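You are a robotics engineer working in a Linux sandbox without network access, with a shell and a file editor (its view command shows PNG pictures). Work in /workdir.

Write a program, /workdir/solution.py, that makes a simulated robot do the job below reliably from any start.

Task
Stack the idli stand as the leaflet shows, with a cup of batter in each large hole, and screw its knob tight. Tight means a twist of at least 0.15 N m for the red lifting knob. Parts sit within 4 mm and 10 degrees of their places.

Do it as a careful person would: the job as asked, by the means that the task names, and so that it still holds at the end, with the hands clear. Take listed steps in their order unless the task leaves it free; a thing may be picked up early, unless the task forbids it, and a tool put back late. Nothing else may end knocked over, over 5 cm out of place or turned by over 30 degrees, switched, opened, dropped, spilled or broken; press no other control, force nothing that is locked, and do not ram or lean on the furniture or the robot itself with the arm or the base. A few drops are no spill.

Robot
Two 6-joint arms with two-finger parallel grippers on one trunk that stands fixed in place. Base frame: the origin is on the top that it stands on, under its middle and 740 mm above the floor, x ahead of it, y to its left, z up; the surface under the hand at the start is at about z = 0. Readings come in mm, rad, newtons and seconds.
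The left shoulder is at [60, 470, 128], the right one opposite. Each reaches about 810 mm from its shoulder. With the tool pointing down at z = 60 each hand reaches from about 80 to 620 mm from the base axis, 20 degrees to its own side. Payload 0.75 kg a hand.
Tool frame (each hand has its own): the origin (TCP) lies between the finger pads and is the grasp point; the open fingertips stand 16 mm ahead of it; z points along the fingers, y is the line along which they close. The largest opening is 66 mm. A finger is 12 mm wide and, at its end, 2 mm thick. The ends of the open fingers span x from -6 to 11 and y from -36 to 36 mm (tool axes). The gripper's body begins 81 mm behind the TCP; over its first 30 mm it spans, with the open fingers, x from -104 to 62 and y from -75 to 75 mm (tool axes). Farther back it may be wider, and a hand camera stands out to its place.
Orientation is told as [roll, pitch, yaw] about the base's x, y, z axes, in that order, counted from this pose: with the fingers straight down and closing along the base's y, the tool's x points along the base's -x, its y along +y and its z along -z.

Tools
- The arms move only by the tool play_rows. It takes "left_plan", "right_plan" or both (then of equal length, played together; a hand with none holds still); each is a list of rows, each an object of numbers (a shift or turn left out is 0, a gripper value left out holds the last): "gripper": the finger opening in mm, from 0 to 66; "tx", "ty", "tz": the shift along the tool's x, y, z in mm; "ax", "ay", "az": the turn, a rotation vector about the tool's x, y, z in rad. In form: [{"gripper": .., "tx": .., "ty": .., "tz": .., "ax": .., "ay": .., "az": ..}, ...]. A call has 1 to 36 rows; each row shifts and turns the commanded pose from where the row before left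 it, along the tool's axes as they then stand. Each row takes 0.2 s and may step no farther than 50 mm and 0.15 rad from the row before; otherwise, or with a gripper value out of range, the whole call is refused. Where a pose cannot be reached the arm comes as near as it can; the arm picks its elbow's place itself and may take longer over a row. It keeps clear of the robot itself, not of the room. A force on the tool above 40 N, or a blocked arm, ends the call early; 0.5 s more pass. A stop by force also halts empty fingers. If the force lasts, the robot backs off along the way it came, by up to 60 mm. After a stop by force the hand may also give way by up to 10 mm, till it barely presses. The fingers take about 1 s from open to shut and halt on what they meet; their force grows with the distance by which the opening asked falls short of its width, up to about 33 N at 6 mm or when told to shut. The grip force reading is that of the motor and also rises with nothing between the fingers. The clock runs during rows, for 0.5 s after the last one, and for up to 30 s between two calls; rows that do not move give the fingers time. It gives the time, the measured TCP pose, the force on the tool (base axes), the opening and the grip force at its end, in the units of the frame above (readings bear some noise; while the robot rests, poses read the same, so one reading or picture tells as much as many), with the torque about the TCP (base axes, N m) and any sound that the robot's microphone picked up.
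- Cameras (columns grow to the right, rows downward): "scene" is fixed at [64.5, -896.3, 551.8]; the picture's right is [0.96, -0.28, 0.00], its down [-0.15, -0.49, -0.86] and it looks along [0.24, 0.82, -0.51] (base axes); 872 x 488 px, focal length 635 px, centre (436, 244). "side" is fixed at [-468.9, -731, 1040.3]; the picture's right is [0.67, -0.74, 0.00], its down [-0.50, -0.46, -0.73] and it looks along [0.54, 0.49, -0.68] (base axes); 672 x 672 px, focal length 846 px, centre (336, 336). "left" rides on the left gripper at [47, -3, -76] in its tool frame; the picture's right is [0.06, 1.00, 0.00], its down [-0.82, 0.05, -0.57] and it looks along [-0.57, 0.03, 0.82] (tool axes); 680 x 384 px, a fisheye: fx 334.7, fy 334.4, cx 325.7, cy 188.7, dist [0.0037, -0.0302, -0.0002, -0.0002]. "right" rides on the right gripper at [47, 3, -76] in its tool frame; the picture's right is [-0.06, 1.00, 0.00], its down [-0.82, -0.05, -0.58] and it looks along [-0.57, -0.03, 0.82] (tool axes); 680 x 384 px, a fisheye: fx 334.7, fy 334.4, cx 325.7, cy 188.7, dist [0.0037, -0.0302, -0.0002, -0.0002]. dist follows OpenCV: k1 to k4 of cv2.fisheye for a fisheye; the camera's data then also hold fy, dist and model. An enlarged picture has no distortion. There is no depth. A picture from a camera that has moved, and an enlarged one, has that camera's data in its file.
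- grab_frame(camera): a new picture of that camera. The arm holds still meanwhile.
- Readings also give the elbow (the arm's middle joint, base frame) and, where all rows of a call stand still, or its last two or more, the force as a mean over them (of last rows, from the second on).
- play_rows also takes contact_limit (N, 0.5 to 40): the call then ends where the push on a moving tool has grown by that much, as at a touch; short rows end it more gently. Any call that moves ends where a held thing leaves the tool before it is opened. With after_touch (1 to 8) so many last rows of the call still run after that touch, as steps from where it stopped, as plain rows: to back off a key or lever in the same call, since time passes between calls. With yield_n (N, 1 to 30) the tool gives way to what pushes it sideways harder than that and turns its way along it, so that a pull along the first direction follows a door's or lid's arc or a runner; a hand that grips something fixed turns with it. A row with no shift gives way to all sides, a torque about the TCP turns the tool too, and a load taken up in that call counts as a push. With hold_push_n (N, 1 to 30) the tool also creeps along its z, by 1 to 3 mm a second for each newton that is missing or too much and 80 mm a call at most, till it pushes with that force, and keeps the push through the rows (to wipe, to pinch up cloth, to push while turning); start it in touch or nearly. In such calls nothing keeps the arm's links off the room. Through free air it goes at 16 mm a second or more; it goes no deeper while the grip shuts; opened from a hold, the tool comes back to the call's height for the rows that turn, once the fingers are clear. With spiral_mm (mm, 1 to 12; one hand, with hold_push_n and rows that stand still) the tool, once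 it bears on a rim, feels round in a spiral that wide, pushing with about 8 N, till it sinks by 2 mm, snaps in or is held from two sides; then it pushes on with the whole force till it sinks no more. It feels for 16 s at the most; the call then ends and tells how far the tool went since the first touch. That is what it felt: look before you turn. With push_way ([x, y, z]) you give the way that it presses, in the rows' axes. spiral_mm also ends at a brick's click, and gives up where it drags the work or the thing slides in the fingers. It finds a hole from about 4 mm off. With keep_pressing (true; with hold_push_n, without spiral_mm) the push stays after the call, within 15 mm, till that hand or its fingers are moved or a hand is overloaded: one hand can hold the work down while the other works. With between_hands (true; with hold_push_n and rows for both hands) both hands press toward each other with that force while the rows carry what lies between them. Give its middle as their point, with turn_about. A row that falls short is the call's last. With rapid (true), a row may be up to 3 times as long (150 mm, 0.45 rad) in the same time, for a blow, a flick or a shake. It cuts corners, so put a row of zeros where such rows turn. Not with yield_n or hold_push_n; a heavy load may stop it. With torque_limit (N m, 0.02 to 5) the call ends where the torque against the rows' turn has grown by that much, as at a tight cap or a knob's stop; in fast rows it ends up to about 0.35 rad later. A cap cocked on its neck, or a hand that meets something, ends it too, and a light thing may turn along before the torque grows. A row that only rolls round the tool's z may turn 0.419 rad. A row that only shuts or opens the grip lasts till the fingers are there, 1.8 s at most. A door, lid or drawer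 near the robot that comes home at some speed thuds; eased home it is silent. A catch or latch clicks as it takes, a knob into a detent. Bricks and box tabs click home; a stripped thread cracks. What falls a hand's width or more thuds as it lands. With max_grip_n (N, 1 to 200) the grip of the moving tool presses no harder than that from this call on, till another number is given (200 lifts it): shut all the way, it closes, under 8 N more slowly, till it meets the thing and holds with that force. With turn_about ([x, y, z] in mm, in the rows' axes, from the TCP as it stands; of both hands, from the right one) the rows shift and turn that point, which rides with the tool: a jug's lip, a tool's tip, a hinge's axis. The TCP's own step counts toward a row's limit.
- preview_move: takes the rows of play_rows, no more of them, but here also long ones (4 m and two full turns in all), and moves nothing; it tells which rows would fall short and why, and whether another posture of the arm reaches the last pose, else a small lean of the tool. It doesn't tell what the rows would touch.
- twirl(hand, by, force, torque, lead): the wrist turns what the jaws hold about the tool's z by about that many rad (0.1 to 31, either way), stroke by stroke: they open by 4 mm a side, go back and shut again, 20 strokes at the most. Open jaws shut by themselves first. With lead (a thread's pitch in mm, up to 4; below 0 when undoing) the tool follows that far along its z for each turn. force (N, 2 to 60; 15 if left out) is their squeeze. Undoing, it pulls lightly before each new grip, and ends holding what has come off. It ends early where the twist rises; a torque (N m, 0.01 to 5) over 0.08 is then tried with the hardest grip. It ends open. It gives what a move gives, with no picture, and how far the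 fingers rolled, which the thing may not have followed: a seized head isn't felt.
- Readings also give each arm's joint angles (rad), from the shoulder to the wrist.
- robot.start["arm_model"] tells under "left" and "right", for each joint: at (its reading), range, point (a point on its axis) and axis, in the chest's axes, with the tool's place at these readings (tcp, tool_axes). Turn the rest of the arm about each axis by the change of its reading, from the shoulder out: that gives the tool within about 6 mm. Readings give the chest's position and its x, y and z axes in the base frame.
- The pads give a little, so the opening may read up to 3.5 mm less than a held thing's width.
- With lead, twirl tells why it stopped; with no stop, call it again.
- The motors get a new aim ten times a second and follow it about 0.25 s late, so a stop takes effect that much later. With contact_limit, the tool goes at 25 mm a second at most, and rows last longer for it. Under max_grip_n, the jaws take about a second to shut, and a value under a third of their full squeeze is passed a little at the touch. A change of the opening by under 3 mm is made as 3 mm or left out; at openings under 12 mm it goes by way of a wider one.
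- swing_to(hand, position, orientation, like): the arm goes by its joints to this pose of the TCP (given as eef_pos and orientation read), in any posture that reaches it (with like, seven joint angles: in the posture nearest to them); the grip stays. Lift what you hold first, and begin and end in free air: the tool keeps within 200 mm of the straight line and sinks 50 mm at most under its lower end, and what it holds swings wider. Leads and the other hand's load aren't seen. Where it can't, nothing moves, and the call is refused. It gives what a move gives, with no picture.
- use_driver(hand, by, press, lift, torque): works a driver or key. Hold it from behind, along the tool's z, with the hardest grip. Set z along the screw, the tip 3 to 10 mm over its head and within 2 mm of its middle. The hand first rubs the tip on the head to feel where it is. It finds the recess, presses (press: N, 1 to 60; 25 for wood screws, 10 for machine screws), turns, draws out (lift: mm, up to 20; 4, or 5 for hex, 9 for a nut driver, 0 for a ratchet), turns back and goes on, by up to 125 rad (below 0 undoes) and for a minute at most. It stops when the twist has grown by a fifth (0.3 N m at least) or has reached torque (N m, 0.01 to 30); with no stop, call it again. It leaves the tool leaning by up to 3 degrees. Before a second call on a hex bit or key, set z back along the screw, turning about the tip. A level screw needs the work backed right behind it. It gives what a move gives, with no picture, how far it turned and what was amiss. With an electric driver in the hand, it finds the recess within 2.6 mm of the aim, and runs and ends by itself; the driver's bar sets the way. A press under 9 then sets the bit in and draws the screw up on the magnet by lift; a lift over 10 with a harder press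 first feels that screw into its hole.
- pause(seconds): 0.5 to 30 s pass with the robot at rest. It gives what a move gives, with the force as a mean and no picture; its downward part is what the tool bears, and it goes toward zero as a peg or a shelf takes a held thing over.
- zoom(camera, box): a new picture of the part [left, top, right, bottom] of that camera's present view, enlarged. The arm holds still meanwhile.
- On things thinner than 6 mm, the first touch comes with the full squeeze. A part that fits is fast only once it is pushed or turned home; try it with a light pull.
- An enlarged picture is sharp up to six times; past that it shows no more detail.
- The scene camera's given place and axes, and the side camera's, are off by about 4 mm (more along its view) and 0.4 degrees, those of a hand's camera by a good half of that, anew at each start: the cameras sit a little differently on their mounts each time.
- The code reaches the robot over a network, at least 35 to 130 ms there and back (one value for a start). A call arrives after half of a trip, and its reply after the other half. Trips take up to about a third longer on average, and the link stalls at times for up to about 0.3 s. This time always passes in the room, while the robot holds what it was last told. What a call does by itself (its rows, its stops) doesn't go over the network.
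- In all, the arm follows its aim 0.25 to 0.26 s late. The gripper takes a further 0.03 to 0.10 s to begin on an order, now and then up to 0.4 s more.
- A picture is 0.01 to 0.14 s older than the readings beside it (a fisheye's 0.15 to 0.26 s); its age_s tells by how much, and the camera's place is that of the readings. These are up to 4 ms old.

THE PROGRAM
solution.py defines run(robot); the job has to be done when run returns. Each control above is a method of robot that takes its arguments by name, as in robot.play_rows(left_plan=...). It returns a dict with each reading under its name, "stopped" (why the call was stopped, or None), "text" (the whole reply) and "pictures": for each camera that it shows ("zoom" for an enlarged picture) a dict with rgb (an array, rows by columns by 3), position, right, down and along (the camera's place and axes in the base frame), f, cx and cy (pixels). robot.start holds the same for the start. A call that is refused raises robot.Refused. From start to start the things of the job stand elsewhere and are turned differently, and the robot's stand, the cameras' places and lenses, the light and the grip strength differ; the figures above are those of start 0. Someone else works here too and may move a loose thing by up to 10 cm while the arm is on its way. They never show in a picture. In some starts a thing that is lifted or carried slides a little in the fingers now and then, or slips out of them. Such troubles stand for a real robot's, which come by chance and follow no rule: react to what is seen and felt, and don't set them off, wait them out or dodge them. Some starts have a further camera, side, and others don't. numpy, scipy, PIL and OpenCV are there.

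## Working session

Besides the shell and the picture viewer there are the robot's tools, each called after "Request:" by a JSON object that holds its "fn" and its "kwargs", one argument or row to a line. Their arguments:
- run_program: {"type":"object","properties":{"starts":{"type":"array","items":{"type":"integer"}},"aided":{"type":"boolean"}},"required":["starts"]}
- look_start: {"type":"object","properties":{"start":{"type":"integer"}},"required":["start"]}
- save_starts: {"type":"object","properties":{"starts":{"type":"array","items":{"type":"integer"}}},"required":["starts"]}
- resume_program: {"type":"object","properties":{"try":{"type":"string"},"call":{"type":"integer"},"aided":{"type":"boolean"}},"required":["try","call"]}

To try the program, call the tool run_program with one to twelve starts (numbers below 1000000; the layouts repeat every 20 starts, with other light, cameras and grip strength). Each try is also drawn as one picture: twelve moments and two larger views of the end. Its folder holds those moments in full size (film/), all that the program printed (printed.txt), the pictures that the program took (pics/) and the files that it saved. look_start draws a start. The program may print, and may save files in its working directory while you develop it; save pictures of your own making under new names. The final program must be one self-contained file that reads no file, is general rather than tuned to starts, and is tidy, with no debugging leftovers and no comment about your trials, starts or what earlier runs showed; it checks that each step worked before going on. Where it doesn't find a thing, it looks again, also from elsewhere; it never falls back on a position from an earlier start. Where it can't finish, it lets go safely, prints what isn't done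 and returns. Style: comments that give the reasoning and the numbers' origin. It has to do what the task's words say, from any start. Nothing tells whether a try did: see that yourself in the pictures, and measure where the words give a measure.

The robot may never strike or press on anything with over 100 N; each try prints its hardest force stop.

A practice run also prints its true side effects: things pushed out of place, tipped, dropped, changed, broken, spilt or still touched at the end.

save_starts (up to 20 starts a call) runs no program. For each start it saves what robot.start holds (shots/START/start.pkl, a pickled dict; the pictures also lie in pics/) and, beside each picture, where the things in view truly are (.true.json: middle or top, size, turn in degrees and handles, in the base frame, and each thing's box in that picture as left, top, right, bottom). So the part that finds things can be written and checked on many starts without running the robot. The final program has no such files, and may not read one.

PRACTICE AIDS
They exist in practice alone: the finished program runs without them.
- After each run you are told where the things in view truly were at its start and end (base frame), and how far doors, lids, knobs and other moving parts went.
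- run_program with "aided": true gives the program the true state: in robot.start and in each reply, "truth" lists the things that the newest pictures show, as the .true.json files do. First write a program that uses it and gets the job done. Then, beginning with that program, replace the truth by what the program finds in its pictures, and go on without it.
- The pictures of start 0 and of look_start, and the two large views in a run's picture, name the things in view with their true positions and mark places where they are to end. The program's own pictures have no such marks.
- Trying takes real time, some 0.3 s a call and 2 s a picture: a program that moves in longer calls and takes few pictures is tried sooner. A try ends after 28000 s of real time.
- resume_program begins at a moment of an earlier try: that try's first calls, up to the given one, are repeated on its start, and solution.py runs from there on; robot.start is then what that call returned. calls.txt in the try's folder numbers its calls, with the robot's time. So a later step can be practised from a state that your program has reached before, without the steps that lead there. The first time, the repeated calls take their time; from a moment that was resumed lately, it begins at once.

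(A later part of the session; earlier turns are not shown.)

```bash
cd /workdir; cat > summ.py <<'E'
import json,glob,pickle
for s in range(20):
    th={}
    for f in glob.glob(f'shots/{s}/pics/*.true.json'):
        for t in json.load(open(f))['things']:
            th[(t['name'],tuple(t['centre']))]=t
    st=pickle.load(open(f'shots/{s}/start.pkl','rb'))
    print('==',s,list(st['pictures']), st['left_eef_pos'], st['right_eef_pos'],st['chest position'] if 'chest position' in st else '')
    cups=[t for t in th.values() if t['name']=='idli cup']
    print('  cups',len(cups),[t['centre'][:2] for t in cups][:12], cups[0]['size'],cups[0]['yaw'])
    for t in th.values():
        if t['name']!='idli cup': print('  ',{k:v for k,v in t.items() if k!='box'})
E
python3 summ.py; python3 - <<'E'
import pickle
st=pickle.load(open('/workdir/shots/0/start.pkl','rb'))
for k,v in st.items():
    if k=='pictures':
        for c,p in v.items(): print(c,{a:(b if a!='rgb' else b.shape) for a,b in p.items()})
    else: print(k,':',v)
E
```

```text
== 0 ['scene', 'right', 'left', 'side'] [305.0, 180.2, 234.8] [279.9, -64.5, 272.3] [-0.1, 0.1, 128.1]
  cups 11 [[244.0, 471.0], [243.0, 379.0], [241.0, 287.0], [240.0, 195.0], [349.0, 469.0], [348.0, 378.0], [346.0, 286.0], [345.0, 194.0], [454.0, 468.0], [453.0, 376.0], [451.0, 284.0]] [58.0, 58.0, 30.0] -91.0
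   {'name': 'idli stand base', 'centre': [398.0, 4.0, 82.0], 'size': [176.0, 176.0, 164.0], 'yaw': -93.0, 'tilt': 0, 'foot_top_z': [0.0, 164.0]}
   {'name': 'black spacer', 'centre': [248.0, -154.0, 18.0], 'size': [20.0, 19.0, 27.0], 'yaw': -89.0, 'tilt': 0, 'foot_top_z': [4.0, 31.0]}
   {'name': 'holed idli plate', 'centre': [422.0, -210.0, 13.0], 'size': [176.0, 176.0, 17.0], 'yaw': -89.0, 'tilt': 0, 'foot_top_z': [4.0, 21.0]}
   {'name': 'black spacer', 'centre': [249.0, -209.0, 18.0], 'size': [20.0, 19.0, 27.0], 'yaw': -89.0, 'tilt': 0, 'foot_top_z': [4.0, 31.0]}
   {'name': 'holed idli plate', 'centre': [290.0, -400.0, 13.0], 'size': [176.0, 176.0, 17.0], 'yaw': -89.0, 'tilt': 0, 'foot_top_z': [4.0, 21.0]}
== 1 ['scene', 'right', 'left', 'side'] [309.4, 170.5, 234.5] [340.7, -87.1, 233.1] [-0.0, -0.1, 128.2]
  cups 11 [[249.0, 474.0], [245.0, 382.0], [240.0, 290.0], [236.0, 198.0], [354.0, 469.0], [349.0, 377.0], [345.0, 286.0], [341.0, 194.0], [459.0, 465.0], [454.0, 373.0], [450.0, 281.0]] [58.0, 58.0, 30.0] -93.0
   {'name': 'idli stand base', 'centre': [384.0, 9.0, 82.0], 'size': [176.0, 176.0, 164.0], 'yaw': -92.0, 'tilt': 0, 'foot_top_z': [0.0, 164.0]}
   {'name': 'black spacer', 'centre': [242.0, -150.0, 18.0], 'size': [20.0, 19.0, 27.0], 'yaw': -89.0, 'tilt': 0, 'foot_top_z': [4.0, 31.0]}
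   {'name': 'holed idli plate', 'centre': [415.0, -207.0, 13.0], 'size': [176.0, 176.0, 17.0], 'yaw': -89.0, 'tilt': 0, 'foot_top_z': [4.0, 21.0]}
   {'name': 'black spacer', 'centre': [242.0, -205.0, 18.0], 'size': [20.0, 19.0, 27.0], 'yaw': -89.0, 'tilt': 0, 'foot_top_z': [4.0, 31.0]}
   {'name': 'holed idli plate', 'centre': [282.0, -396.0, 13.0], 'size': [176.0, 176.0, 17.0], 'yaw': -89.0, 'tilt': 0, 'foot_top_z': [4.0, 21.0]}
== 2 ['scene', 'right', 'left', 'side'] [307.8, 174.7, 234.9] [344.2, -70.4, 232.6] [-0.1, -0.1, 128.1]
  cups 11 [[250.0, 470.0], [245.0, 378.0], [240.0, 286.0], [235.0, 194.0], [355.0, 464.0], [350.0, 373.0], [345.0, 281.0], [340.0, 189.0], [460.0, 459.0], [455.0, 367.0], [450.0, 275.0]] [58.0, 58.0, 30.0] -93.0
   {'name': 'idli stand base', 'centre': [407.0, 6.0, 82.0], 'size': [176.0, 176.0, 164.0], 'yaw': -96.0, 'tilt': 0, 'foot_top_z': [0.0, 164.0]}
   {'name': 'black spacer', 'centre': [239.0, -167.0, 18.0], 'size': [20.0, 19.0, 27.0], 'yaw': -88.0, 'tilt': 0, 'foot_top_z': [4.0, 31.0]}
   {'name': 'holed idli plate', 'centre': [414.0, -221.0, 13.0], 'size': [176.0, 176.0, 17.0], 'yaw': -88.0, 'tilt': 0, 'foot_top_z': [4.0, 21.0]}
   {'name': 'black spacer', 'centre': [241.0, -222.0, 18.0], 'size': [20.0, 19.0, 27.0], 'yaw': -88.0, 'tilt': 0, 'foot_top_z': [4.0, 31.0]}
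   {'name': 'holed idli plate', 'centre': [284.0, -412.0, 13.0], 'size': [176.0, 176.0, 17.0], 'yaw': -88.0, 'tilt': 0, 'foot_top_z': [4.0, 21.0]}
== 3 ['scene', 'right', 'left', 'side'] [308.1, 173.9, 271.8] [278.6, -71.7, 266.1] [0.1, 0.2, 128.3]
  cups 11 [[236.0, 461.0], [242.0, 369.0], [247.0, 277.0], [253.0, 186.0], [341.0, 467.0], [347.0, 375.0], [352.0, 284.0], [358.0, 192.0], [446.0, 474.0], [451.0, 382.0], [457.0, 290.0]] [58.0, 58.0, 30.0] -87.0
   {'name': 'idli stand base', 'centre': [396.0, 3.0, 82.0], 'size': [176.0, 176.0, 164.0], 'yaw': -95.0, 'tilt': 0, 'foot_top_z': [0.0, 164.0]}
   {'name': 'black spacer', 'centre': [256.0, -157.0, 18.0], 'size': [20.0, 19.0, 27.0], 'yaw': -93.0, 'tilt': 0, 'foot_top_z': [4.0, 31.0]}
   {'name': 'holed idli plate', 'centre': [426.0, -225.0, 13.0], 'size': [176.0, 176.0, 17.0], 'yaw': -93.0, 'tilt': 0, 'foot_top_z': [4.0, 21.0]}
   {'name': 'black spacer', 'centre': [254.0, -212.0, 18.0], 'size': [20.0, 19.0, 27.0], 'yaw': -93.0, 'tilt': 0, 'foot_top_z': [4.0, 31.0]}
   {'name': 'holed idli plate', 'centre': [282.0, -405.0, 13.0], 'size': [176.0, 176.0, 17.0], 'yaw': -93.0, 'tilt': 0, 'foot_top_z': [4.0, 21.0]}
== 4 ['scene', 'right', 'left', 'side'] [401.5, 343.5, 235.1] [286.2, -19.6, 232.4] [-0.1, -0.2, 127.9]
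  cups 11 [[242.0, 501.0], [242.0, 409.0], [243.0, 317.0], [244.0, 225.0], [347.0, 502.0], [347.0, 410.0], [348.0, 318.0], [349.0, 226.0], [452.0, 503.0], [452.0, 411.0], [453.0, 319.0]] [58.0, 58.0, 30.0] -90.0
   {'name': 'idli stand base', 'centre': [372.0, 42.0, 82.0], 'size': [176.0, 176.0, 164.0], 'yaw': -91.0, 'tilt': 0, 'foot_top_z': [0.0, 164.0]}
   {'name': 'black spacer', 'centre': [253.0, -124.0, 18.0], 'size': [20.0, 19.0, 27.0], 'yaw': -93.0, 'tilt': 0, 'foot_top_z': [4.0, 31.0]}
   {'name': 'holed idli plate', 'centre': [423.0, -192.0, 13.0], 'size': [176.0, 176.0, 17.0], 'yaw': -93.0, 'tilt': 0, 'foot_top_z': [4.0, 21.0]}
   {'name': 'black spacer', 'centre': [251.0, -179.0, 18.0], 'size': [20.0, 19.0, 27.0], 'yaw': -93.0, 'tilt': 0, 'foot_top_z': [4.0, 31.0]}
   {'name': 'holed idli plate', 'centre': [279.0, -372.0, 13.0], 'size': [176.0, 176.0, 17.0], 'yaw': -93.0, 'tilt': 0, 'foot_top_z': [4.0, 21.0]}
== 5 ['scene', 'right', 'left', 'side'] [313.8, 162.8, 234.6] [336.0, -104.3, 233.1] [0.0, 0.1, 128.1]
  cups 11 [[253.0, 461.0], [246.0, 369.0], [239.0, 278.0], [231.0, 186.0], [358.0, 453.0], [351.0, 361.0], [343.0, 269.0], [336.0, 178.0], [463.0, 444.0], [455.0, 353.0], [448.0, 261.0]] [58.0, 58.0, 30.0] -95.0
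   {'name': 'idli stand base', 'centre': [382.0, 0.0, 82.0], 'size': [176.0, 176.0, 164.0], 'yaw': -90.0, 'tilt': 0, 'foot_top_z': [0.0, 164.0]}
   {'name': 'black spacer', 'centre': [263.0, -145.0, 18.0], 'size': [20.0, 19.0, 27.0], 'yaw': -91.0, 'tilt': 0, 'foot_top_z': [4.0, 31.0]}
   {'name': 'holed idli plate', 'centre': [435.0, -207.0, 13.0], 'size': [176.0, 176.0, 17.0], 'yaw': -91.0, 'tilt': 0, 'foot_top_z': [4.0, 21.0]}
   {'name': 'black spacer', 'centre': [262.0, -200.0, 18.0], 'size': [20.0, 19.0, 27.0], 'yaw': -91.0, 'tilt': 0, 'foot_top_z': [4.0, 31.0]}
   {'name': 'holed idli plate', 'centre': [295.0, -392.0, 13.0], 'size': [176.0, 176.0, 17.0], 'yaw': -91.0, 'tilt': 0, 'foot_top_z': [4.0, 21.0]}
== 6 ['scene', 'right', 'left', 'side'] [295.2, 195.7, 275.7] [282.6, -54.7, 273.5] [0.1, -0.0, 128.0]
  cups 11 [[234.0, 460.0], [239.0, 368.0], [243.0, 276.0], [248.0, 184.0], [339.0, 465.0], [344.0, 373.0], [348.0, 281.0], [353.0, 190.0], [444.0, 470.0], [449.0, 378.0], [453.0, 286.0]] [58.0, 58.0, 30.0] -87.0
   {'name': 'idli stand base', 'centre': [369.0, 3.0, 82.0], 'size': [176.0, 176.0, 164.0], 'yaw': -95.0, 'tilt': 0, 'foot_top_z': [0.0, 164.0]}
   {'name': 'black spacer', 'centre': [250.0, -159.0, 18.0], 'size': [20.0, 19.0, 27.0], 'yaw': -92.0, 'tilt': 0, 'foot_top_z': [4.0, 31.0]}
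   {'name': 'holed idli plate', 'centre': [421.0, -224.0, 13.0], 'size': [176.0, 176.0, 17.0], 'yaw': -92.0, 'tilt': 0, 'foot_top_z': [4.0, 21.0]}
   {'name': 'black spacer', 'centre': [249.0, -214.0, 18.0], 'size': [20.0, 19.0, 27.0], 'yaw': -92.0, 'tilt': 0, 'foot_top_z': [4.0, 31.0]}
   {'name': 'holed idli plate', 'centre': [280.0, -407.0, 13.0], 'size': [176.0, 176.0, 17.0], 'yaw': -92.0, 'tilt': 0, 'foot_top_z': [4.0, 21.0]}
== 7 ['scene', 'right', 'left', 'side'] [345.4, 236.0, 235.2] [332.6, -114.2, 233.6] [0.3, 0.2, 127.9]
  cups 11 [[251.0, 457.0], [244.0, 365.0], [238.0, 274.0], [231.0, 182.0], [355.0, 450.0], [349.0, 358.0], [343.0, 266.0], [336.0, 174.0], [460.0, 442.0], [454.0, 351.0], [447.0, 259.0]] [58.0, 58.0, 30.0] -94.0
   {'name': 'idli stand base', 'centre': [364.0, -20.0, 82.0], 'size': [176.0, 176.0, 164.0], 'yaw': -83.0, 'tilt': 0, 'foot_top_z': [0.0, 164.0]}
   {'name': 'black spacer', 'centre': [254.0, -182.0, 18.0], 'size': [20.0, 19.0, 27.0], 'yaw': -90.0, 'tilt': 0, 'foot_top_z': [4.0, 31.0]}
   {'name': 'holed idli plate', 'centre': [427.0, -242.0, 13.0], 'size': [176.0, 176.0, 17.0], 'yaw': -90.0, 'tilt': 0, 'foot_top_z': [4.0, 21.0]}
   {'name': 'black spacer', 'centre': [254.0, -237.0, 18.0], 'size': [20.0, 19.0, 27.0], 'yaw': -90.0, 'tilt': 0, 'foot_top_z': [4.0, 31.0]}
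   {'name': 'holed idli plate', 'centre': [291.0, -429.0, 13.0], 'size': [176.0, 176.0, 17.0], 'yaw': -90.0, 'tilt': 0, 'foot_top_z': [4.0, 21.0]}
== 8 ['scene', 'right', 'left', 'side'] [349.5, 229.3, 234.6] [281.5, -59.4, 272.2] [-0.0, -0.2, 127.9]
  cups 11 [[252.0, 474.0], [245.0, 383.0], [238.0, 291.0], [232.0, 199.0], [356.0, 467.0], [350.0, 375.0], [343.0, 283.0], [337.0, 192.0], [461.0, 459.0], [455.0, 368.0], [448.0, 276.0]] [58.0, 58.0, 30.0] -94.0
   {'name': 'idli stand base', 'centre': [400.0, 6.0, 82.0], 'size': [176.0, 176.0, 164.0], 'yaw': -92.0, 'tilt': 0, 'foot_top_z': [0.0, 164.0]}
   {'name': 'black spacer', 'centre': [261.0, -166.0, 18.0], 'size': [20.0, 19.0, 27.0], 'yaw': -91.0, 'tilt': 0, 'foot_top_z': [4.0, 31.0]}
   {'name': 'holed idli plate', 'centre': [432.0, -230.0, 13.0], 'size': [176.0, 176.0, 17.0], 'yaw': -91.0, 'tilt': 0, 'foot_top_z': [4.0, 21.0]}
   {'name': 'black spacer', 'centre': [259.0, -221.0, 18.0], 'size': [20.0, 19.0, 27.0], 'yaw': -91.0, 'tilt': 0, 'foot_top_z': [4.0, 31.0]}
   {'name': 'holed idli plate', 'centre': [292.0, -414.0, 13.0], 'size': [176.0, 176.0, 17.0], 'yaw': -91.0, 'tilt': 0, 'foot_top_z': [4.0, 21.0]}
== 9 ['scene', 'right', 'left', 'side'] [339.1, 244.7, 235.0] [343.2, -76.4, 232.8] [-0.0, 0.0, 127.9]
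  cups 11 [[241.0, 455.0], [242.0, 363.0], [243.0, 271.0], [245.0, 179.0], [346.0, 456.0], [347.0, 364.0], [348.0, 272.0], [350.0, 180.0], [451.0, 457.0], [452.0, 365.0], [453.0, 273.0]] [58.0, 58.0, 30.0] -89.0
   {'name': 'idli stand base', 'centre': [372.0, 10.0, 82.0], 'size': [176.0, 176.0, 164.0], 'yaw': -88.0, 'tilt': 0, 'foot_top_z': [0.0, 164.0]}
   {'name': 'black spacer', 'centre': [252.0, -155.0, 18.0], 'size': [20.0, 19.0, 27.0], 'yaw': -91.0, 'tilt': 0, 'foot_top_z': [4.0, 31.0]}
   {'name': 'holed idli plate', 'centre': [423.0, -219.0, 13.0], 'size': [176.0, 176.0, 17.0], 'yaw': -91.0, 'tilt': 0, 'foot_top_z': [4.0, 21.0]}
   {'name': 'black spacer', 'centre': [251.0, -210.0, 18.0], 'size': [20.0, 19.0, 27.0], 'yaw': -91.0, 'tilt': 0, 'foot_top_z': [4.0, 31.0]}
   {'name': 'holed idli plate', 'centre': [284.0, -403.0, 13.0], 'size': [176.0, 176.0, 17.0], 'yaw': -91.0, 'tilt': 0, 'foot_top_z': [4.0, 21.0]}
== 10 ['scene', 'right', 'left', 'side'] [318.1, 153.8, 233.8] [334.2, -110.8, 234.1] [-0.0, -0.0, 127.9]
  cups 11 [[248.0, 443.0], [246.0, 351.0], [244.0, 259.0], [242.0, 168.0], [353.0, 441.0], [351.0, 349.0], [349.0, 257.0], [346.0, 165.0], [458.0, 439.0], [456.0, 347.0], [454.0, 255.0]] [58.0, 58.0, 30.0] -91.0
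   {'name': 'idli stand base', 'centre': [372.0, -5.0, 82.0], 'size': [176.0, 176.0, 164.0], 'yaw': -89.0, 'tilt': 0, 'foot_top_z': [0.0, 164.0]}
   {'name': 'black spacer', 'centre': [234.0, -191.0, 18.0], 'size': [20.0, 19.0, 27.0], 'yaw': -86.0, 'tilt': 0, 'foot_top_z': [4.0, 31.0]}
   {'name': 'holed idli plate', 'centre': [411.0, -239.0, 13.0], 'size': [176.0, 176.0, 17.0], 'yaw': -86.0, 'tilt': 0, 'foot_top_z': [4.0, 21.0]}
   {'name': 'black spacer', 'centre': [238.0, -245.0, 18.0], 'size': [20.0, 19.0, 27.0], 'yaw': -86.0, 'tilt': 0, 'foot_top_z': [4.0, 31.0]}
   {'name': 'holed idli plate', 'centre': [287.0, -435.0, 13.0], 'size': [176.0, 176.0, 17.0], 'yaw': -86.0, 'tilt': 0, 'foot_top_z': [4.0, 21.0]}
== 11 ['scene', 'right', 'left', 'side'] [316.3, 157.9, 234.1] [332.8, -113.4, 233.7] [0.1, -0.0, 127.9]
  cups 11 [[236.0, 452.0], [239.0, 360.0], [242.0, 268.0], [244.0, 176.0], [341.0, 455.0], [344.0, 363.0], [346.0, 272.0], [349.0, 180.0], [446.0, 459.0], [449.0, 367.0], [451.0, 275.0]] [58.0, 58.0, 30.0] -88.0
   {'name': 'idli stand base', 'centre': [397.0, -3.0, 82.0], 'size': [176.0, 176.0, 164.0], 'yaw': -92.0, 'tilt': 0, 'foot_top_z': [0.0, 164.0]}
   {'name': 'black spacer', 'centre': [238.0, -159.0, 18.0], 'size': [20.0, 19.0, 27.0], 'yaw': -88.0, 'tilt': 0, 'foot_top_z': [4.0, 31.0]}
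   {'name': 'holed idli plate', 'centre': [414.0, -212.0, 13.0], 'size': [176.0, 176.0, 17.0], 'yaw': -88.0, 'tilt': 0, 'foot_top_z': [4.0, 21.0]}
   {'name': 'black spacer', 'centre': [241.0, -214.0, 18.0], 'size': [20.0, 19.0, 27.0], 'yaw': -88.0, 'tilt': 0, 'foot_top_z': [4.0, 31.0]}
   {'name': 'holed idli plate', 'centre': [285.0, -405.0, 13.0], 'size': [176.0, 176.0, 17.0], 'yaw': -88.0, 'tilt': 0, 'foot_top_z': [4.0, 21.0]}
== 12 ['scene', 'right', 'left', 'side'] [301.2, 186.0, 255.1] [344.9, -68.1, 255.8] [-0.1, -0.0, 127.8]
  cups 11 [[262.0, 453.0], [262.0, 361.0], [262.0, 269.0], [262.0, 177.0], [367.0, 453.0], [367.0, 361.0], [367.0, 269.0], [367.0, 177.0], [472.0, 453.0], [472.0, 361.0], [472.0, 269.0]] [58.0, 58.0, 30.0] -90.0
   {'name': 'idli stand base', 'centre': [359.0, 0.0, 82.0], 'size': [176.0, 176.0, 164.0], 'yaw': -98.0, 'tilt': 0, 'foot_top_z': [0.0, 164.0]}
   {'name': 'black spacer', 'centre': [262.0, -165.0, 18.0], 'size': [20.0, 19.0, 27.0], 'yaw': -90.0, 'tilt': 0, 'foot_top_z': [4.0, 31.0]}
   {'name': 'holed idli plate', 'centre': [435.0, -224.0, 13.0], 'size': [176.0, 176.0, 17.0], 'yaw': -90.0, 'tilt': 0, 'foot_top_z': [4.0, 21.0]}
   {'name': 'black spacer', 'centre': [262.0, -220.0, 18.0], 'size': [20.0, 19.0, 27.0], 'yaw': -90.0, 'tilt': 0, 'foot_top_z': [4.0, 31.0]}
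   {'name': 'holed idli plate', 'centre': [300.0, -412.0, 13.0], 'size': [176.0, 176.0, 17.0], 'yaw': -90.0, 'tilt': 0, 'foot_top_z': [4.0, 21.0]}
== 13 ['scene', 'right', 'left', 'side'] [331.3, 122.6, 262.2] [312.8, -163.9, 272.9] [-0.1, -0.1, 128.1]
  cups 11 [[241.0, 401.0], [247.0, 309.0], [252.0, 218.0], [257.0, 126.0], [346.0, 407.0], [351.0, 315.0], [357.0, 223.0], [362.0, 132.0], [451.0, 413.0], [456.0, 321.0], [461.0, 229.0]] [58.0, 58.0, 30.0] -87.0
   {'name': 'idli stand base', 'centre': [394.0, -52.0, 82.0], 'size': [176.0, 176.0, 164.0], 'yaw': -84.0, 'tilt': 0, 'foot_top_z': [0.0, 164.0]}
   {'name': 'black spacer', 'centre': [242.0, -222.0, 18.0], 'size': [20.0, 19.0, 27.0], 'yaw': -87.0, 'tilt': 0, 'foot_top_z': [4.0, 31.0]}
   {'name': 'holed idli plate', 'centre': [418.0, -273.0, 13.0], 'size': [176.0, 176.0, 17.0], 'yaw': -87.0, 'tilt': 0, 'foot_top_z': [4.0, 21.0]}
   {'name': 'black spacer', 'centre': [245.0, -277.0, 18.0], 'size': [20.0, 19.0, 27.0], 'yaw': -87.0, 'tilt': 0, 'foot_top_z': [4.0, 31.0]}
   {'name': 'holed idli plate', 'centre': [292.0, -467.0, 13.0], 'size': [176.0, 176.0, 17.0], 'yaw': -87.0, 'tilt': 0, 'foot_top_z': [4.0, 21.0]}
== 14 ['scene', 'right', 'left', 'side'] [331.5, 121.0, 257.3] [318.0, -150.7, 234.2] [-0.0, 0.0, 128.0]
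  cups 11 [[249.0, 400.0], [250.0, 308.0], [250.0, 216.0], [251.0, 124.0], [354.0, 401.0], [355.0, 309.0], [355.0, 217.0], [356.0, 125.0], [459.0, 402.0], [460.0, 310.0], [460.0, 218.0]] [58.0, 58.0, 30.0] -90.0
   {'name': 'idli stand base', 'centre': [407.0, -50.0, 82.0], 'size': [176.0, 176.0, 164.0], 'yaw': -97.0, 'tilt': 0, 'foot_top_z': [0.0, 164.0]}
   {'name': 'black spacer', 'centre': [254.0, -208.0, 18.0], 'size': [20.0, 19.0, 27.0], 'yaw': -93.0, 'tilt': 0, 'foot_top_z': [4.0, 31.0]}
   {'name': 'holed idli plate', 'centre': [423.0, -278.0, 13.0], 'size': [176.0, 176.0, 17.0], 'yaw': -93.0, 'tilt': 0, 'foot_top_z': [4.0, 21.0]}
   {'name': 'black spacer', 'centre': [251.0, -263.0, 18.0], 'size': [20.0, 19.0, 27.0], 'yaw': -93.0, 'tilt': 0, 'foot_top_z': [4.0, 31.0]}
   {'name': 'holed idli plate', 'centre': [277.0, -456.0, 13.0], 'size': [176.0, 176.0, 17.0], 'yaw': -93.0, 'tilt': 0, 'foot_top_z': [4.0, 21.0]}
== 15 ['scene', 'right', 'left', 'side'] [353.7, 223.1, 234.7] [329.6, -122.9, 233.9] [0.1, 0.1, 128.1]
  cups 11 [[262.0, 453.0], [262.0, 361.0], [262.0, 269.0], [262.0, 177.0], [367.0, 453.0], [367.0, 361.0], [367.0, 269.0], [367.0, 177.0], [472.0, 453.0], [472.0, 361.0], [472.0, 269.0]] [58.0, 58.0, 30.0] -90.0
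   {'name': 'idli stand base', 'centre': [396.0, -3.0, 82.0], 'size': [176.0, 176.0, 164.0], 'yaw': -90.0, 'tilt': 0, 'foot_top_z': [0.0, 164.0]}
   {'name': 'black spacer', 'centre': [236.0, -188.0, 18.0], 'size': [20.0, 19.0, 27.0], 'yaw': -86.0, 'tilt': 0, 'foot_top_z': [4.0, 31.0]}
   {'name': 'holed idli plate', 'centre': [413.0, -237.0, 13.0], 'size': [176.0, 176.0, 17.0], 'yaw': -86.0, 'tilt': 0, 'foot_top_z': [4.0, 21.0]}
   {'name': 'black spacer', 'centre': [240.0, -243.0, 18.0], 'size': [20.0, 19.0, 27.0], 'yaw': -86.0, 'tilt': 0, 'foot_top_z': [4.0, 31.0]}
   {'name': 'holed idli plate', 'centre': [289.0, -432.0, 13.0], 'size': [176.0, 176.0, 17.0], 'yaw': -86.0, 'tilt': 0, 'foot_top_z': [4.0, 21.0]}
== 16 ['scene', 'right', 'left', 'side'] [308.3, 174.1, 266.2] [317.1, -156.9, 279.7] [0.1, 0.1, 128.0]
  cups 11 [[259.0, 407.0], [258.0, 315.0], [258.0, 223.0], [258.0, 131.0], [364.0, 407.0], [363.0, 315.0], [363.0, 223.0], [363.0, 131.0], [469.0, 407.0], [468.0, 315.0], [468.0, 223.0]] [58.0, 58.0, 30.0] -90.0
   {'name': 'idli stand base', 'centre': [393.0, -41.0, 82.0], 'size': [176.0, 176.0, 164.0], 'yaw': -84.0, 'tilt': 0, 'foot_top_z': [0.0, 164.0]}
   {'name': 'black spacer', 'centre': [253.0, -206.0, 18.0], 'size': [20.0, 19.0, 27.0], 'yaw': -89.0, 'tilt': 0, 'foot_top_z': [4.0, 31.0]}
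   {'name': 'holed idli plate', 'centre': [428.0, -262.0, 13.0], 'size': [176.0, 176.0, 17.0], 'yaw': -89.0, 'tilt': 0, 'foot_top_z': [4.0, 21.0]}
   {'name': 'black spacer', 'centre': [255.0, -261.0, 18.0], 'size': [20.0, 19.0, 27.0], 'yaw': -89.0, 'tilt': 0, 'foot_top_z': [4.0, 31.0]}
   {'name': 'holed idli plate', 'centre': [296.0, -452.0, 13.0], 'size': [176.0, 176.0, 17.0], 'yaw': -89.0, 'tilt': 0, 'foot_top_z': [4.0, 21.0]}
== 17 ['scene', 'right', 'left', 'side'] [335.8, 249.1, 235.1] [336.6, -101.3, 233.7] [0.1, -0.1, 128.1]
  cups 11 [[251.0, 457.0], [254.0, 365.0], [256.0, 273.0], [259.0, 181.0], [356.0, 460.0], [359.0, 368.0], [361.0, 276.0], [364.0, 184.0], [461.0, 463.0], [463.0, 371.0], [466.0, 279.0]] [58.0, 58.0, 30.0] -88.0
   {'name': 'idli stand base', 'centre': [375.0, -2.0, 82.0], 'size': [176.0, 176.0, 164.0], 'yaw': -90.0, 'tilt': 0, 'foot_top_z': [0.0, 164.0]}
   {'name': 'black spacer', 'centre': [256.0, -170.0, 18.0], 'size': [20.0, 19.0, 27.0], 'yaw': -90.0, 'tilt': 0, 'foot_top_z': [4.0, 31.0]}
   {'name': 'holed idli plate', 'centre': [429.0, -230.0, 13.0], 'size': [176.0, 176.0, 17.0], 'yaw': -90.0, 'tilt': 0, 'foot_top_z': [4.0, 21.0]}
   {'name': 'black spacer', 'centre': [256.0, -225.0, 18.0], 'size': [20.0, 19.0, 27.0], 'yaw': -90.0, 'tilt': 0, 'foot_top_z': [4.0, 31.0]}
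   {'name': 'holed idli plate', 'centre': [293.0, -417.0, 13.0], 'size': [176.0, 176.0, 17.0], 'yaw': -90.0, 'tilt': 0, 'foot_top_z': [4.0, 21.0]}
== 18 ['scene', 'right', 'left', 'side'] [315.2, 161.6, 281.2] [336.1, -102.9, 233.2] [-0.0, -0.0, 128.0]
  cups 11 [[250.0, 444.0], [251.0, 352.0], [253.0, 260.0], [254.0, 168.0], [355.0, 445.0], [356.0, 353.0], [358.0, 261.0], [359.0, 169.0], [460.0, 447.0], [461.0, 355.0], [463.0, 263.0]] [58.0, 58.0, 30.0] -89.0
   {'name': 'idli stand base', 'centre': [404.0, -8.0, 82.0], 'size': [176.0, 176.0, 164.0], 'yaw': -81.0, 'tilt': 0, 'foot_top_z': [0.0, 164.0]}
   {'name': 'black spacer', 'centre': [233.0, -183.0, 18.0], 'size': [20.0, 19.0, 27.0], 'yaw': -86.0, 'tilt': 0, 'foot_top_z': [4.0, 31.0]}
   {'name': 'holed idli plate', 'centre': [410.0, -231.0, 13.0], 'size': [176.0, 176.0, 17.0], 'yaw': -86.0, 'tilt': 0, 'foot_top_z': [4.0, 21.0]}
   {'name': 'black spacer', 'centre': [237.0, -238.0, 18.0], 'size': [20.0, 19.0, 27.0], 'yaw': -86.0, 'tilt': 0, 'foot_top_z': [4.0, 31.0]}
   {'name': 'holed idli plate', 'centre': [287.0, -427.0, 13.0], 'size': [176.0, 176.0, 17.0], 'yaw': -86.0, 'tilt': 0, 'foot_top_z': [4.0, 21.0]}
== 19 ['scene', 'right', 'left', 'side'] [350.4, 227.5, 234.8] [345.6, -63.7, 233.0] [-0.2, -0.0, 128.0]
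  cups 11 [[236.0, 490.0], [238.0, 398.0], [240.0, 306.0], [242.0, 214.0], [341.0, 493.0], [343.0, 401.0], [345.0, 309.0], [347.0, 217.0], [446.0, 495.0], [448.0, 403.0], [450.0, 311.0]] [58.0, 58.0, 30.0] -89.0
   {'name': 'idli stand base', 'centre': [382.0, 50.0, 82.0], 'size': [176.0, 176.0, 164.0], 'yaw': -90.0, 'tilt': 0, 'foot_top_z': [0.0, 164.0]}
   {'name': 'black spacer', 'centre': [233.0, -131.0, 18.0], 'size': [20.0, 19.0, 27.0], 'yaw': -85.0, 'tilt': 0, 'foot_top_z': [4.0, 31.0]}
   {'name': 'holed idli plate', 'centre': [411.0, -175.0, 13.0], 'size': [176.0, 176.0, 17.0], 'yaw': -85.0, 'tilt': 0, 'foot_top_z': [4.0, 21.0]}
   {'name': 'black spacer', 'centre': [238.0, -186.0, 18.0], 'size': [20.0, 19.0, 27.0], 'yaw': -85.0, 'tilt': 0, 'foot_top_z': [4.0, 31.0]}
   {'name': 'holed idli plate', 'centre': [292.0, -374.0, 13.0], 'size': [176.0, 176.0, 17.0], 'yaw': -85.0, 'tilt': 0, 'foot_top_z': [4.0, 21.0]}
stopped : None
text : clock: 0.0
left_eef_pos: [305.0, 180.2, 234.8]
left_orientation: [0.016, 0.012, -0.002]
left_contact_force: [0.6, -0.7, 0.1]
left_moment: [0.0, 0.01, 0.01]
left_finger_gap: 66.0
left_grasp_force: 0.1
left_joint angles: [0.869, 0.082, 0.0, 1.447, 0.0, 1.634, 0.866]
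left_elbow: [114.0, 405.9, 421.9]
right_eef_pos: [279.9, -64.5, 272.3]
right_orientation: [-0.019, 0.012, 0.011]
right_contact_force: [0.2, -0.1, 0.5]
right_moment: [-0.03, -0.01, 0.0]
right_finger_gap: 66.0
right_grasp_force: 0.0
right_joint angles: [1.073, 0.442, 0.0, 0.796, 0.002, 1.927, 1.063]
right_elbow: [147.0, -310.1, 374.0]
chest position: [-0.1, 0.1, 128.1]
chest axes: [[1.0, 0.0004, 0.0], [-0.0004, 1.0, 0.0], [0.0, 0.0, 1.0]]
clock : 0.0
left_eef_pos : [305.0, 180.2, 234.8]
left_orientation : [0.016, 0.012, -0.002]
left_contact_force : [0.6, -0.7, 0.1]
left_moment : [0.0, 0.01, 0.01]
left_finger_gap : 66.0
left_grasp_force : 0.1
left_joint angles : [0.869, 0.082, 0.0, 1.447, 0.0, 1.634, 0.866]
left_elbow : [114.0, 405.9, 421.9]
right_eef_pos : [279.9, -64.5, 272.3]
right_orientation : [-0.019, 0.012, 0.011]
right_contact_force : [0.2, -0.1, 0.5]
right_moment : [-0.03, -0.01, 0.0]
right_finger_gap : 66.0
right_grasp_force : 0.0
right_joint angles : [1.073, 0.442, 0.0, 0.796, 0.002, 1.927, 1.063]
right_elbow : [147.0, -310.1, 374.0]
chest position : [-0.1, 0.1, 128.1]
chest axes : [[1.0, 0.0004, 0.0], [-0.0004, 1.0, 0.0], [0.0, 0.0, 1.0]]
scene {'position': array([  64.5, -896.3,  551.8]), 'right': array([ 0.9589, -0.2837,  0.    ]), 'down': array([-0.1456, -0.4923, -0.8582]), 'along': array([ 0.2435,  0.8229, -0.5134]), 'f': 634.6, 'cx': 436.0, 'cy': 244.0, 'age_s': 0.023, 'rgb': (488, 872, 3)}
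right {'position': array([233.8, -61.8, 347.7]), 'right': array([ 0.0494,  0.9986, -0.0206]), 'down': array([ 0.8245, -0.0291,  0.5652]), 'along': array([ 0.5638, -0.0449, -0.8247]), 'f': 334.7, 'cx': 325.7, 'cy': 188.7, 'fy': 334.4, 'dist': array([ 0.0037, -0.0302, -0.0002, -0.0002]), 'model': 'fisheye', 'age_s': 0.204, 'rgb': (384, 680, 3)}
left {'position': array([258.1, 175.3, 311.2]), 'right': array([-0.0571,  0.9982,  0.0153]), 'down': array([0.8248, 0.0385, 0.5641]), 'along': array([ 0.5625,  0.0449, -0.8256]), 'f': 334.7, 'cx': 325.7, 'cy': 188.7, 'fy': 334.4, 'dist': array([ 0.0037, -0.0302, -0.0002, -0.0002]), 'model': 'fisheye', 'age_s': 0.188, 'rgb': (384, 680, 3)}
side {'position': array([-468.9, -731. , 1040.3]), 'right': array([ 0.6706, -0.7418,  0.    ]), 'down': array([-0.5034, -0.4551, -0.7344]), 'along': array([ 0.5448,  0.4925, -0.6787]), 'f': 846.1, 'cx': 336.0, 'cy': 336.0, 'age_s': 0.044, 'rgb': (672, 672, 3)}
arm_model : {'left': {'at': [0.86952, 0.08238, 0.0, 1.44723, 0.00035, 1.63293, 0.86586], 'range': [[-3.05433, 3.05433], [-1.81514, 1.22173], [0.0, 0.0], [0.03491, 3.10669], [-3.05433, 3.05433], [-1.8326, 2.19911], [-3.05433, 3.05433]], 'point': [[60.0, 470.0, -48.0], [60.0, 470.0, 0.0], [60.0, 470.0, 0.0], [114.2, 405.8, 294.1], [243.2, 253.1, 302.4], [307.6, 176.8, 306.5], [306.2, 178.4, 201.8]], 'axis': [[0.0, 0.0, -1.0], [0.764, 0.6452, 0.0], [0.0, 0.0, 0.0], [0.764, 0.6452, 0.0], [-0.6447, 0.7634, -0.0412], [0.764, 0.6452, -0.0003], [0.0138, -0.0158, 0.9998]], 'slides': [False, False, False, False, False, False, False], 'tcp': [304.9, 179.9, 106.8], 'tool_axes': [[-0.9999, 0.0028, 0.013], [0.003, 0.9999, 0.0158], [-0.013, 0.0158, -0.9998]]}, 'right': {'at': [1.07285, 0.44157, 0.0, 0.79639, 0.00192, 1.92597, 1.06291], 'range': [[-3.05433,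 3.05433], [-1.81514, 1.22173], [0.0, 0.0], [0.03491, 3.10669], [-3.05433, 3.05433], [-1.8326, 2.19911], [-3.05433, 3.05433]], 'point': [[60.0, -470.0, -48.0], [60.0, -470.0, 0.0], [60.0, -470.0, 0.0], [146.9, -310.1, 245.8], [237.2, -144.0, 311.2], [282.4, -61.0, 343.9], [281.1, -62.9, 239.1]], 'axis': [[0.0, 0.0, 1.0], [-0.8786, 0.4776, 0.0], [0.0, 0.0, 0.0], [-0.8786, 0.4776, 0.0], [0.4514, 0.8303, 0.3268], [-0.8789, 0.4771, 0.0018], [-0.0123, -0.0188, -0.9997]], 'slides': [False, False, False, False, False, False, False], 'tcp': [280.0, -64.7, 144.2], 'tool_axes': [[-0.9999, -0.0097, 0.0116], [-0.0099, 0.9998, -0.0186], [-0.0115, -0.0188, -0.9998]]}}
```

```bash
cd /workdir; python3 - <<'E'
import pickle,cv2,numpy as np
ims=[]
for s in range(20):
    st=pickle.load(open(f'shots/{s}/start.pkl','rb'))
    im=st['pictures']['scene']['rgb'][:,:,::-1].copy()
    print(s,im.shape,st['pictures']['scene']['position'],st['pictures']['scene']['f'])
    im=cv2.resize(im,(654,366))
    cv2.putText(im,str(s),(10,30),0,1,(0,0,255),2)
    ims.append(im)
for k in range(2):
    sub=ims[k*10:k*10+10]+[np.zeros_like(ims[0])]*2
    cv2.imwrite(f'pics/scenes{k}.png',np.vstack([np.hstack(sub[i*3:i*3+3]) for i in range(4)]))
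E
```

```text
0 (488, 872, 3) [  64.5 -896.3  551.8] 634.6
1 (488, 872, 3) [ 522.8 -856.2  592.4] 521.5
2 (488, 872, 3) [  95.2 -946.6  444.6] 587.3
3 (488, 872, 3) [-350.   674.   583.3] 670.4
4 (488, 872, 3) [ 313.1 -875.9  597.5] 510.7
5 (488, 872, 3) [ 479.5 -898.2  512.7] 525.3
6 (488, 872, 3) [ 523.8 -937.8  395.7] 615.7
7 (488, 872, 3) [  95.  -975.9  381.2] 670.4
8 (488, 872, 3) [-678.9 -926.6  449.1] 670.4
9 (488, 872, 3) [ 498.4 -926.8  458.4] 599.5
10 (488, 872, 3) [  21.1 -949.3  473. ] 670.4
11 (488, 872, 3) [  627.  -1240.7   559.6] 670.4
12 (488, 872, 3) [  316.7 -1314.    506.8] 670.4
13 (488, 872, 3) [  195.2 -1386.2   398.3] 670.4
14 (488, 872, 3) [   62.3 -1013.6   345.4] 651.8
15 (488, 872, 3) [-389.6 -655.9  594.8] 670.4
16 (488, 872, 3) [ 149.6 -982.2  511.2] 586.9
17 (488, 872, 3) [ 364.3 -984.7  359.2] 637.8
18 (488, 872, 3) [-369.4 -667.9  597.7] 670.4
19 (488, 872, 3) [ 270.1 -905.7  533. ] 568.3
```

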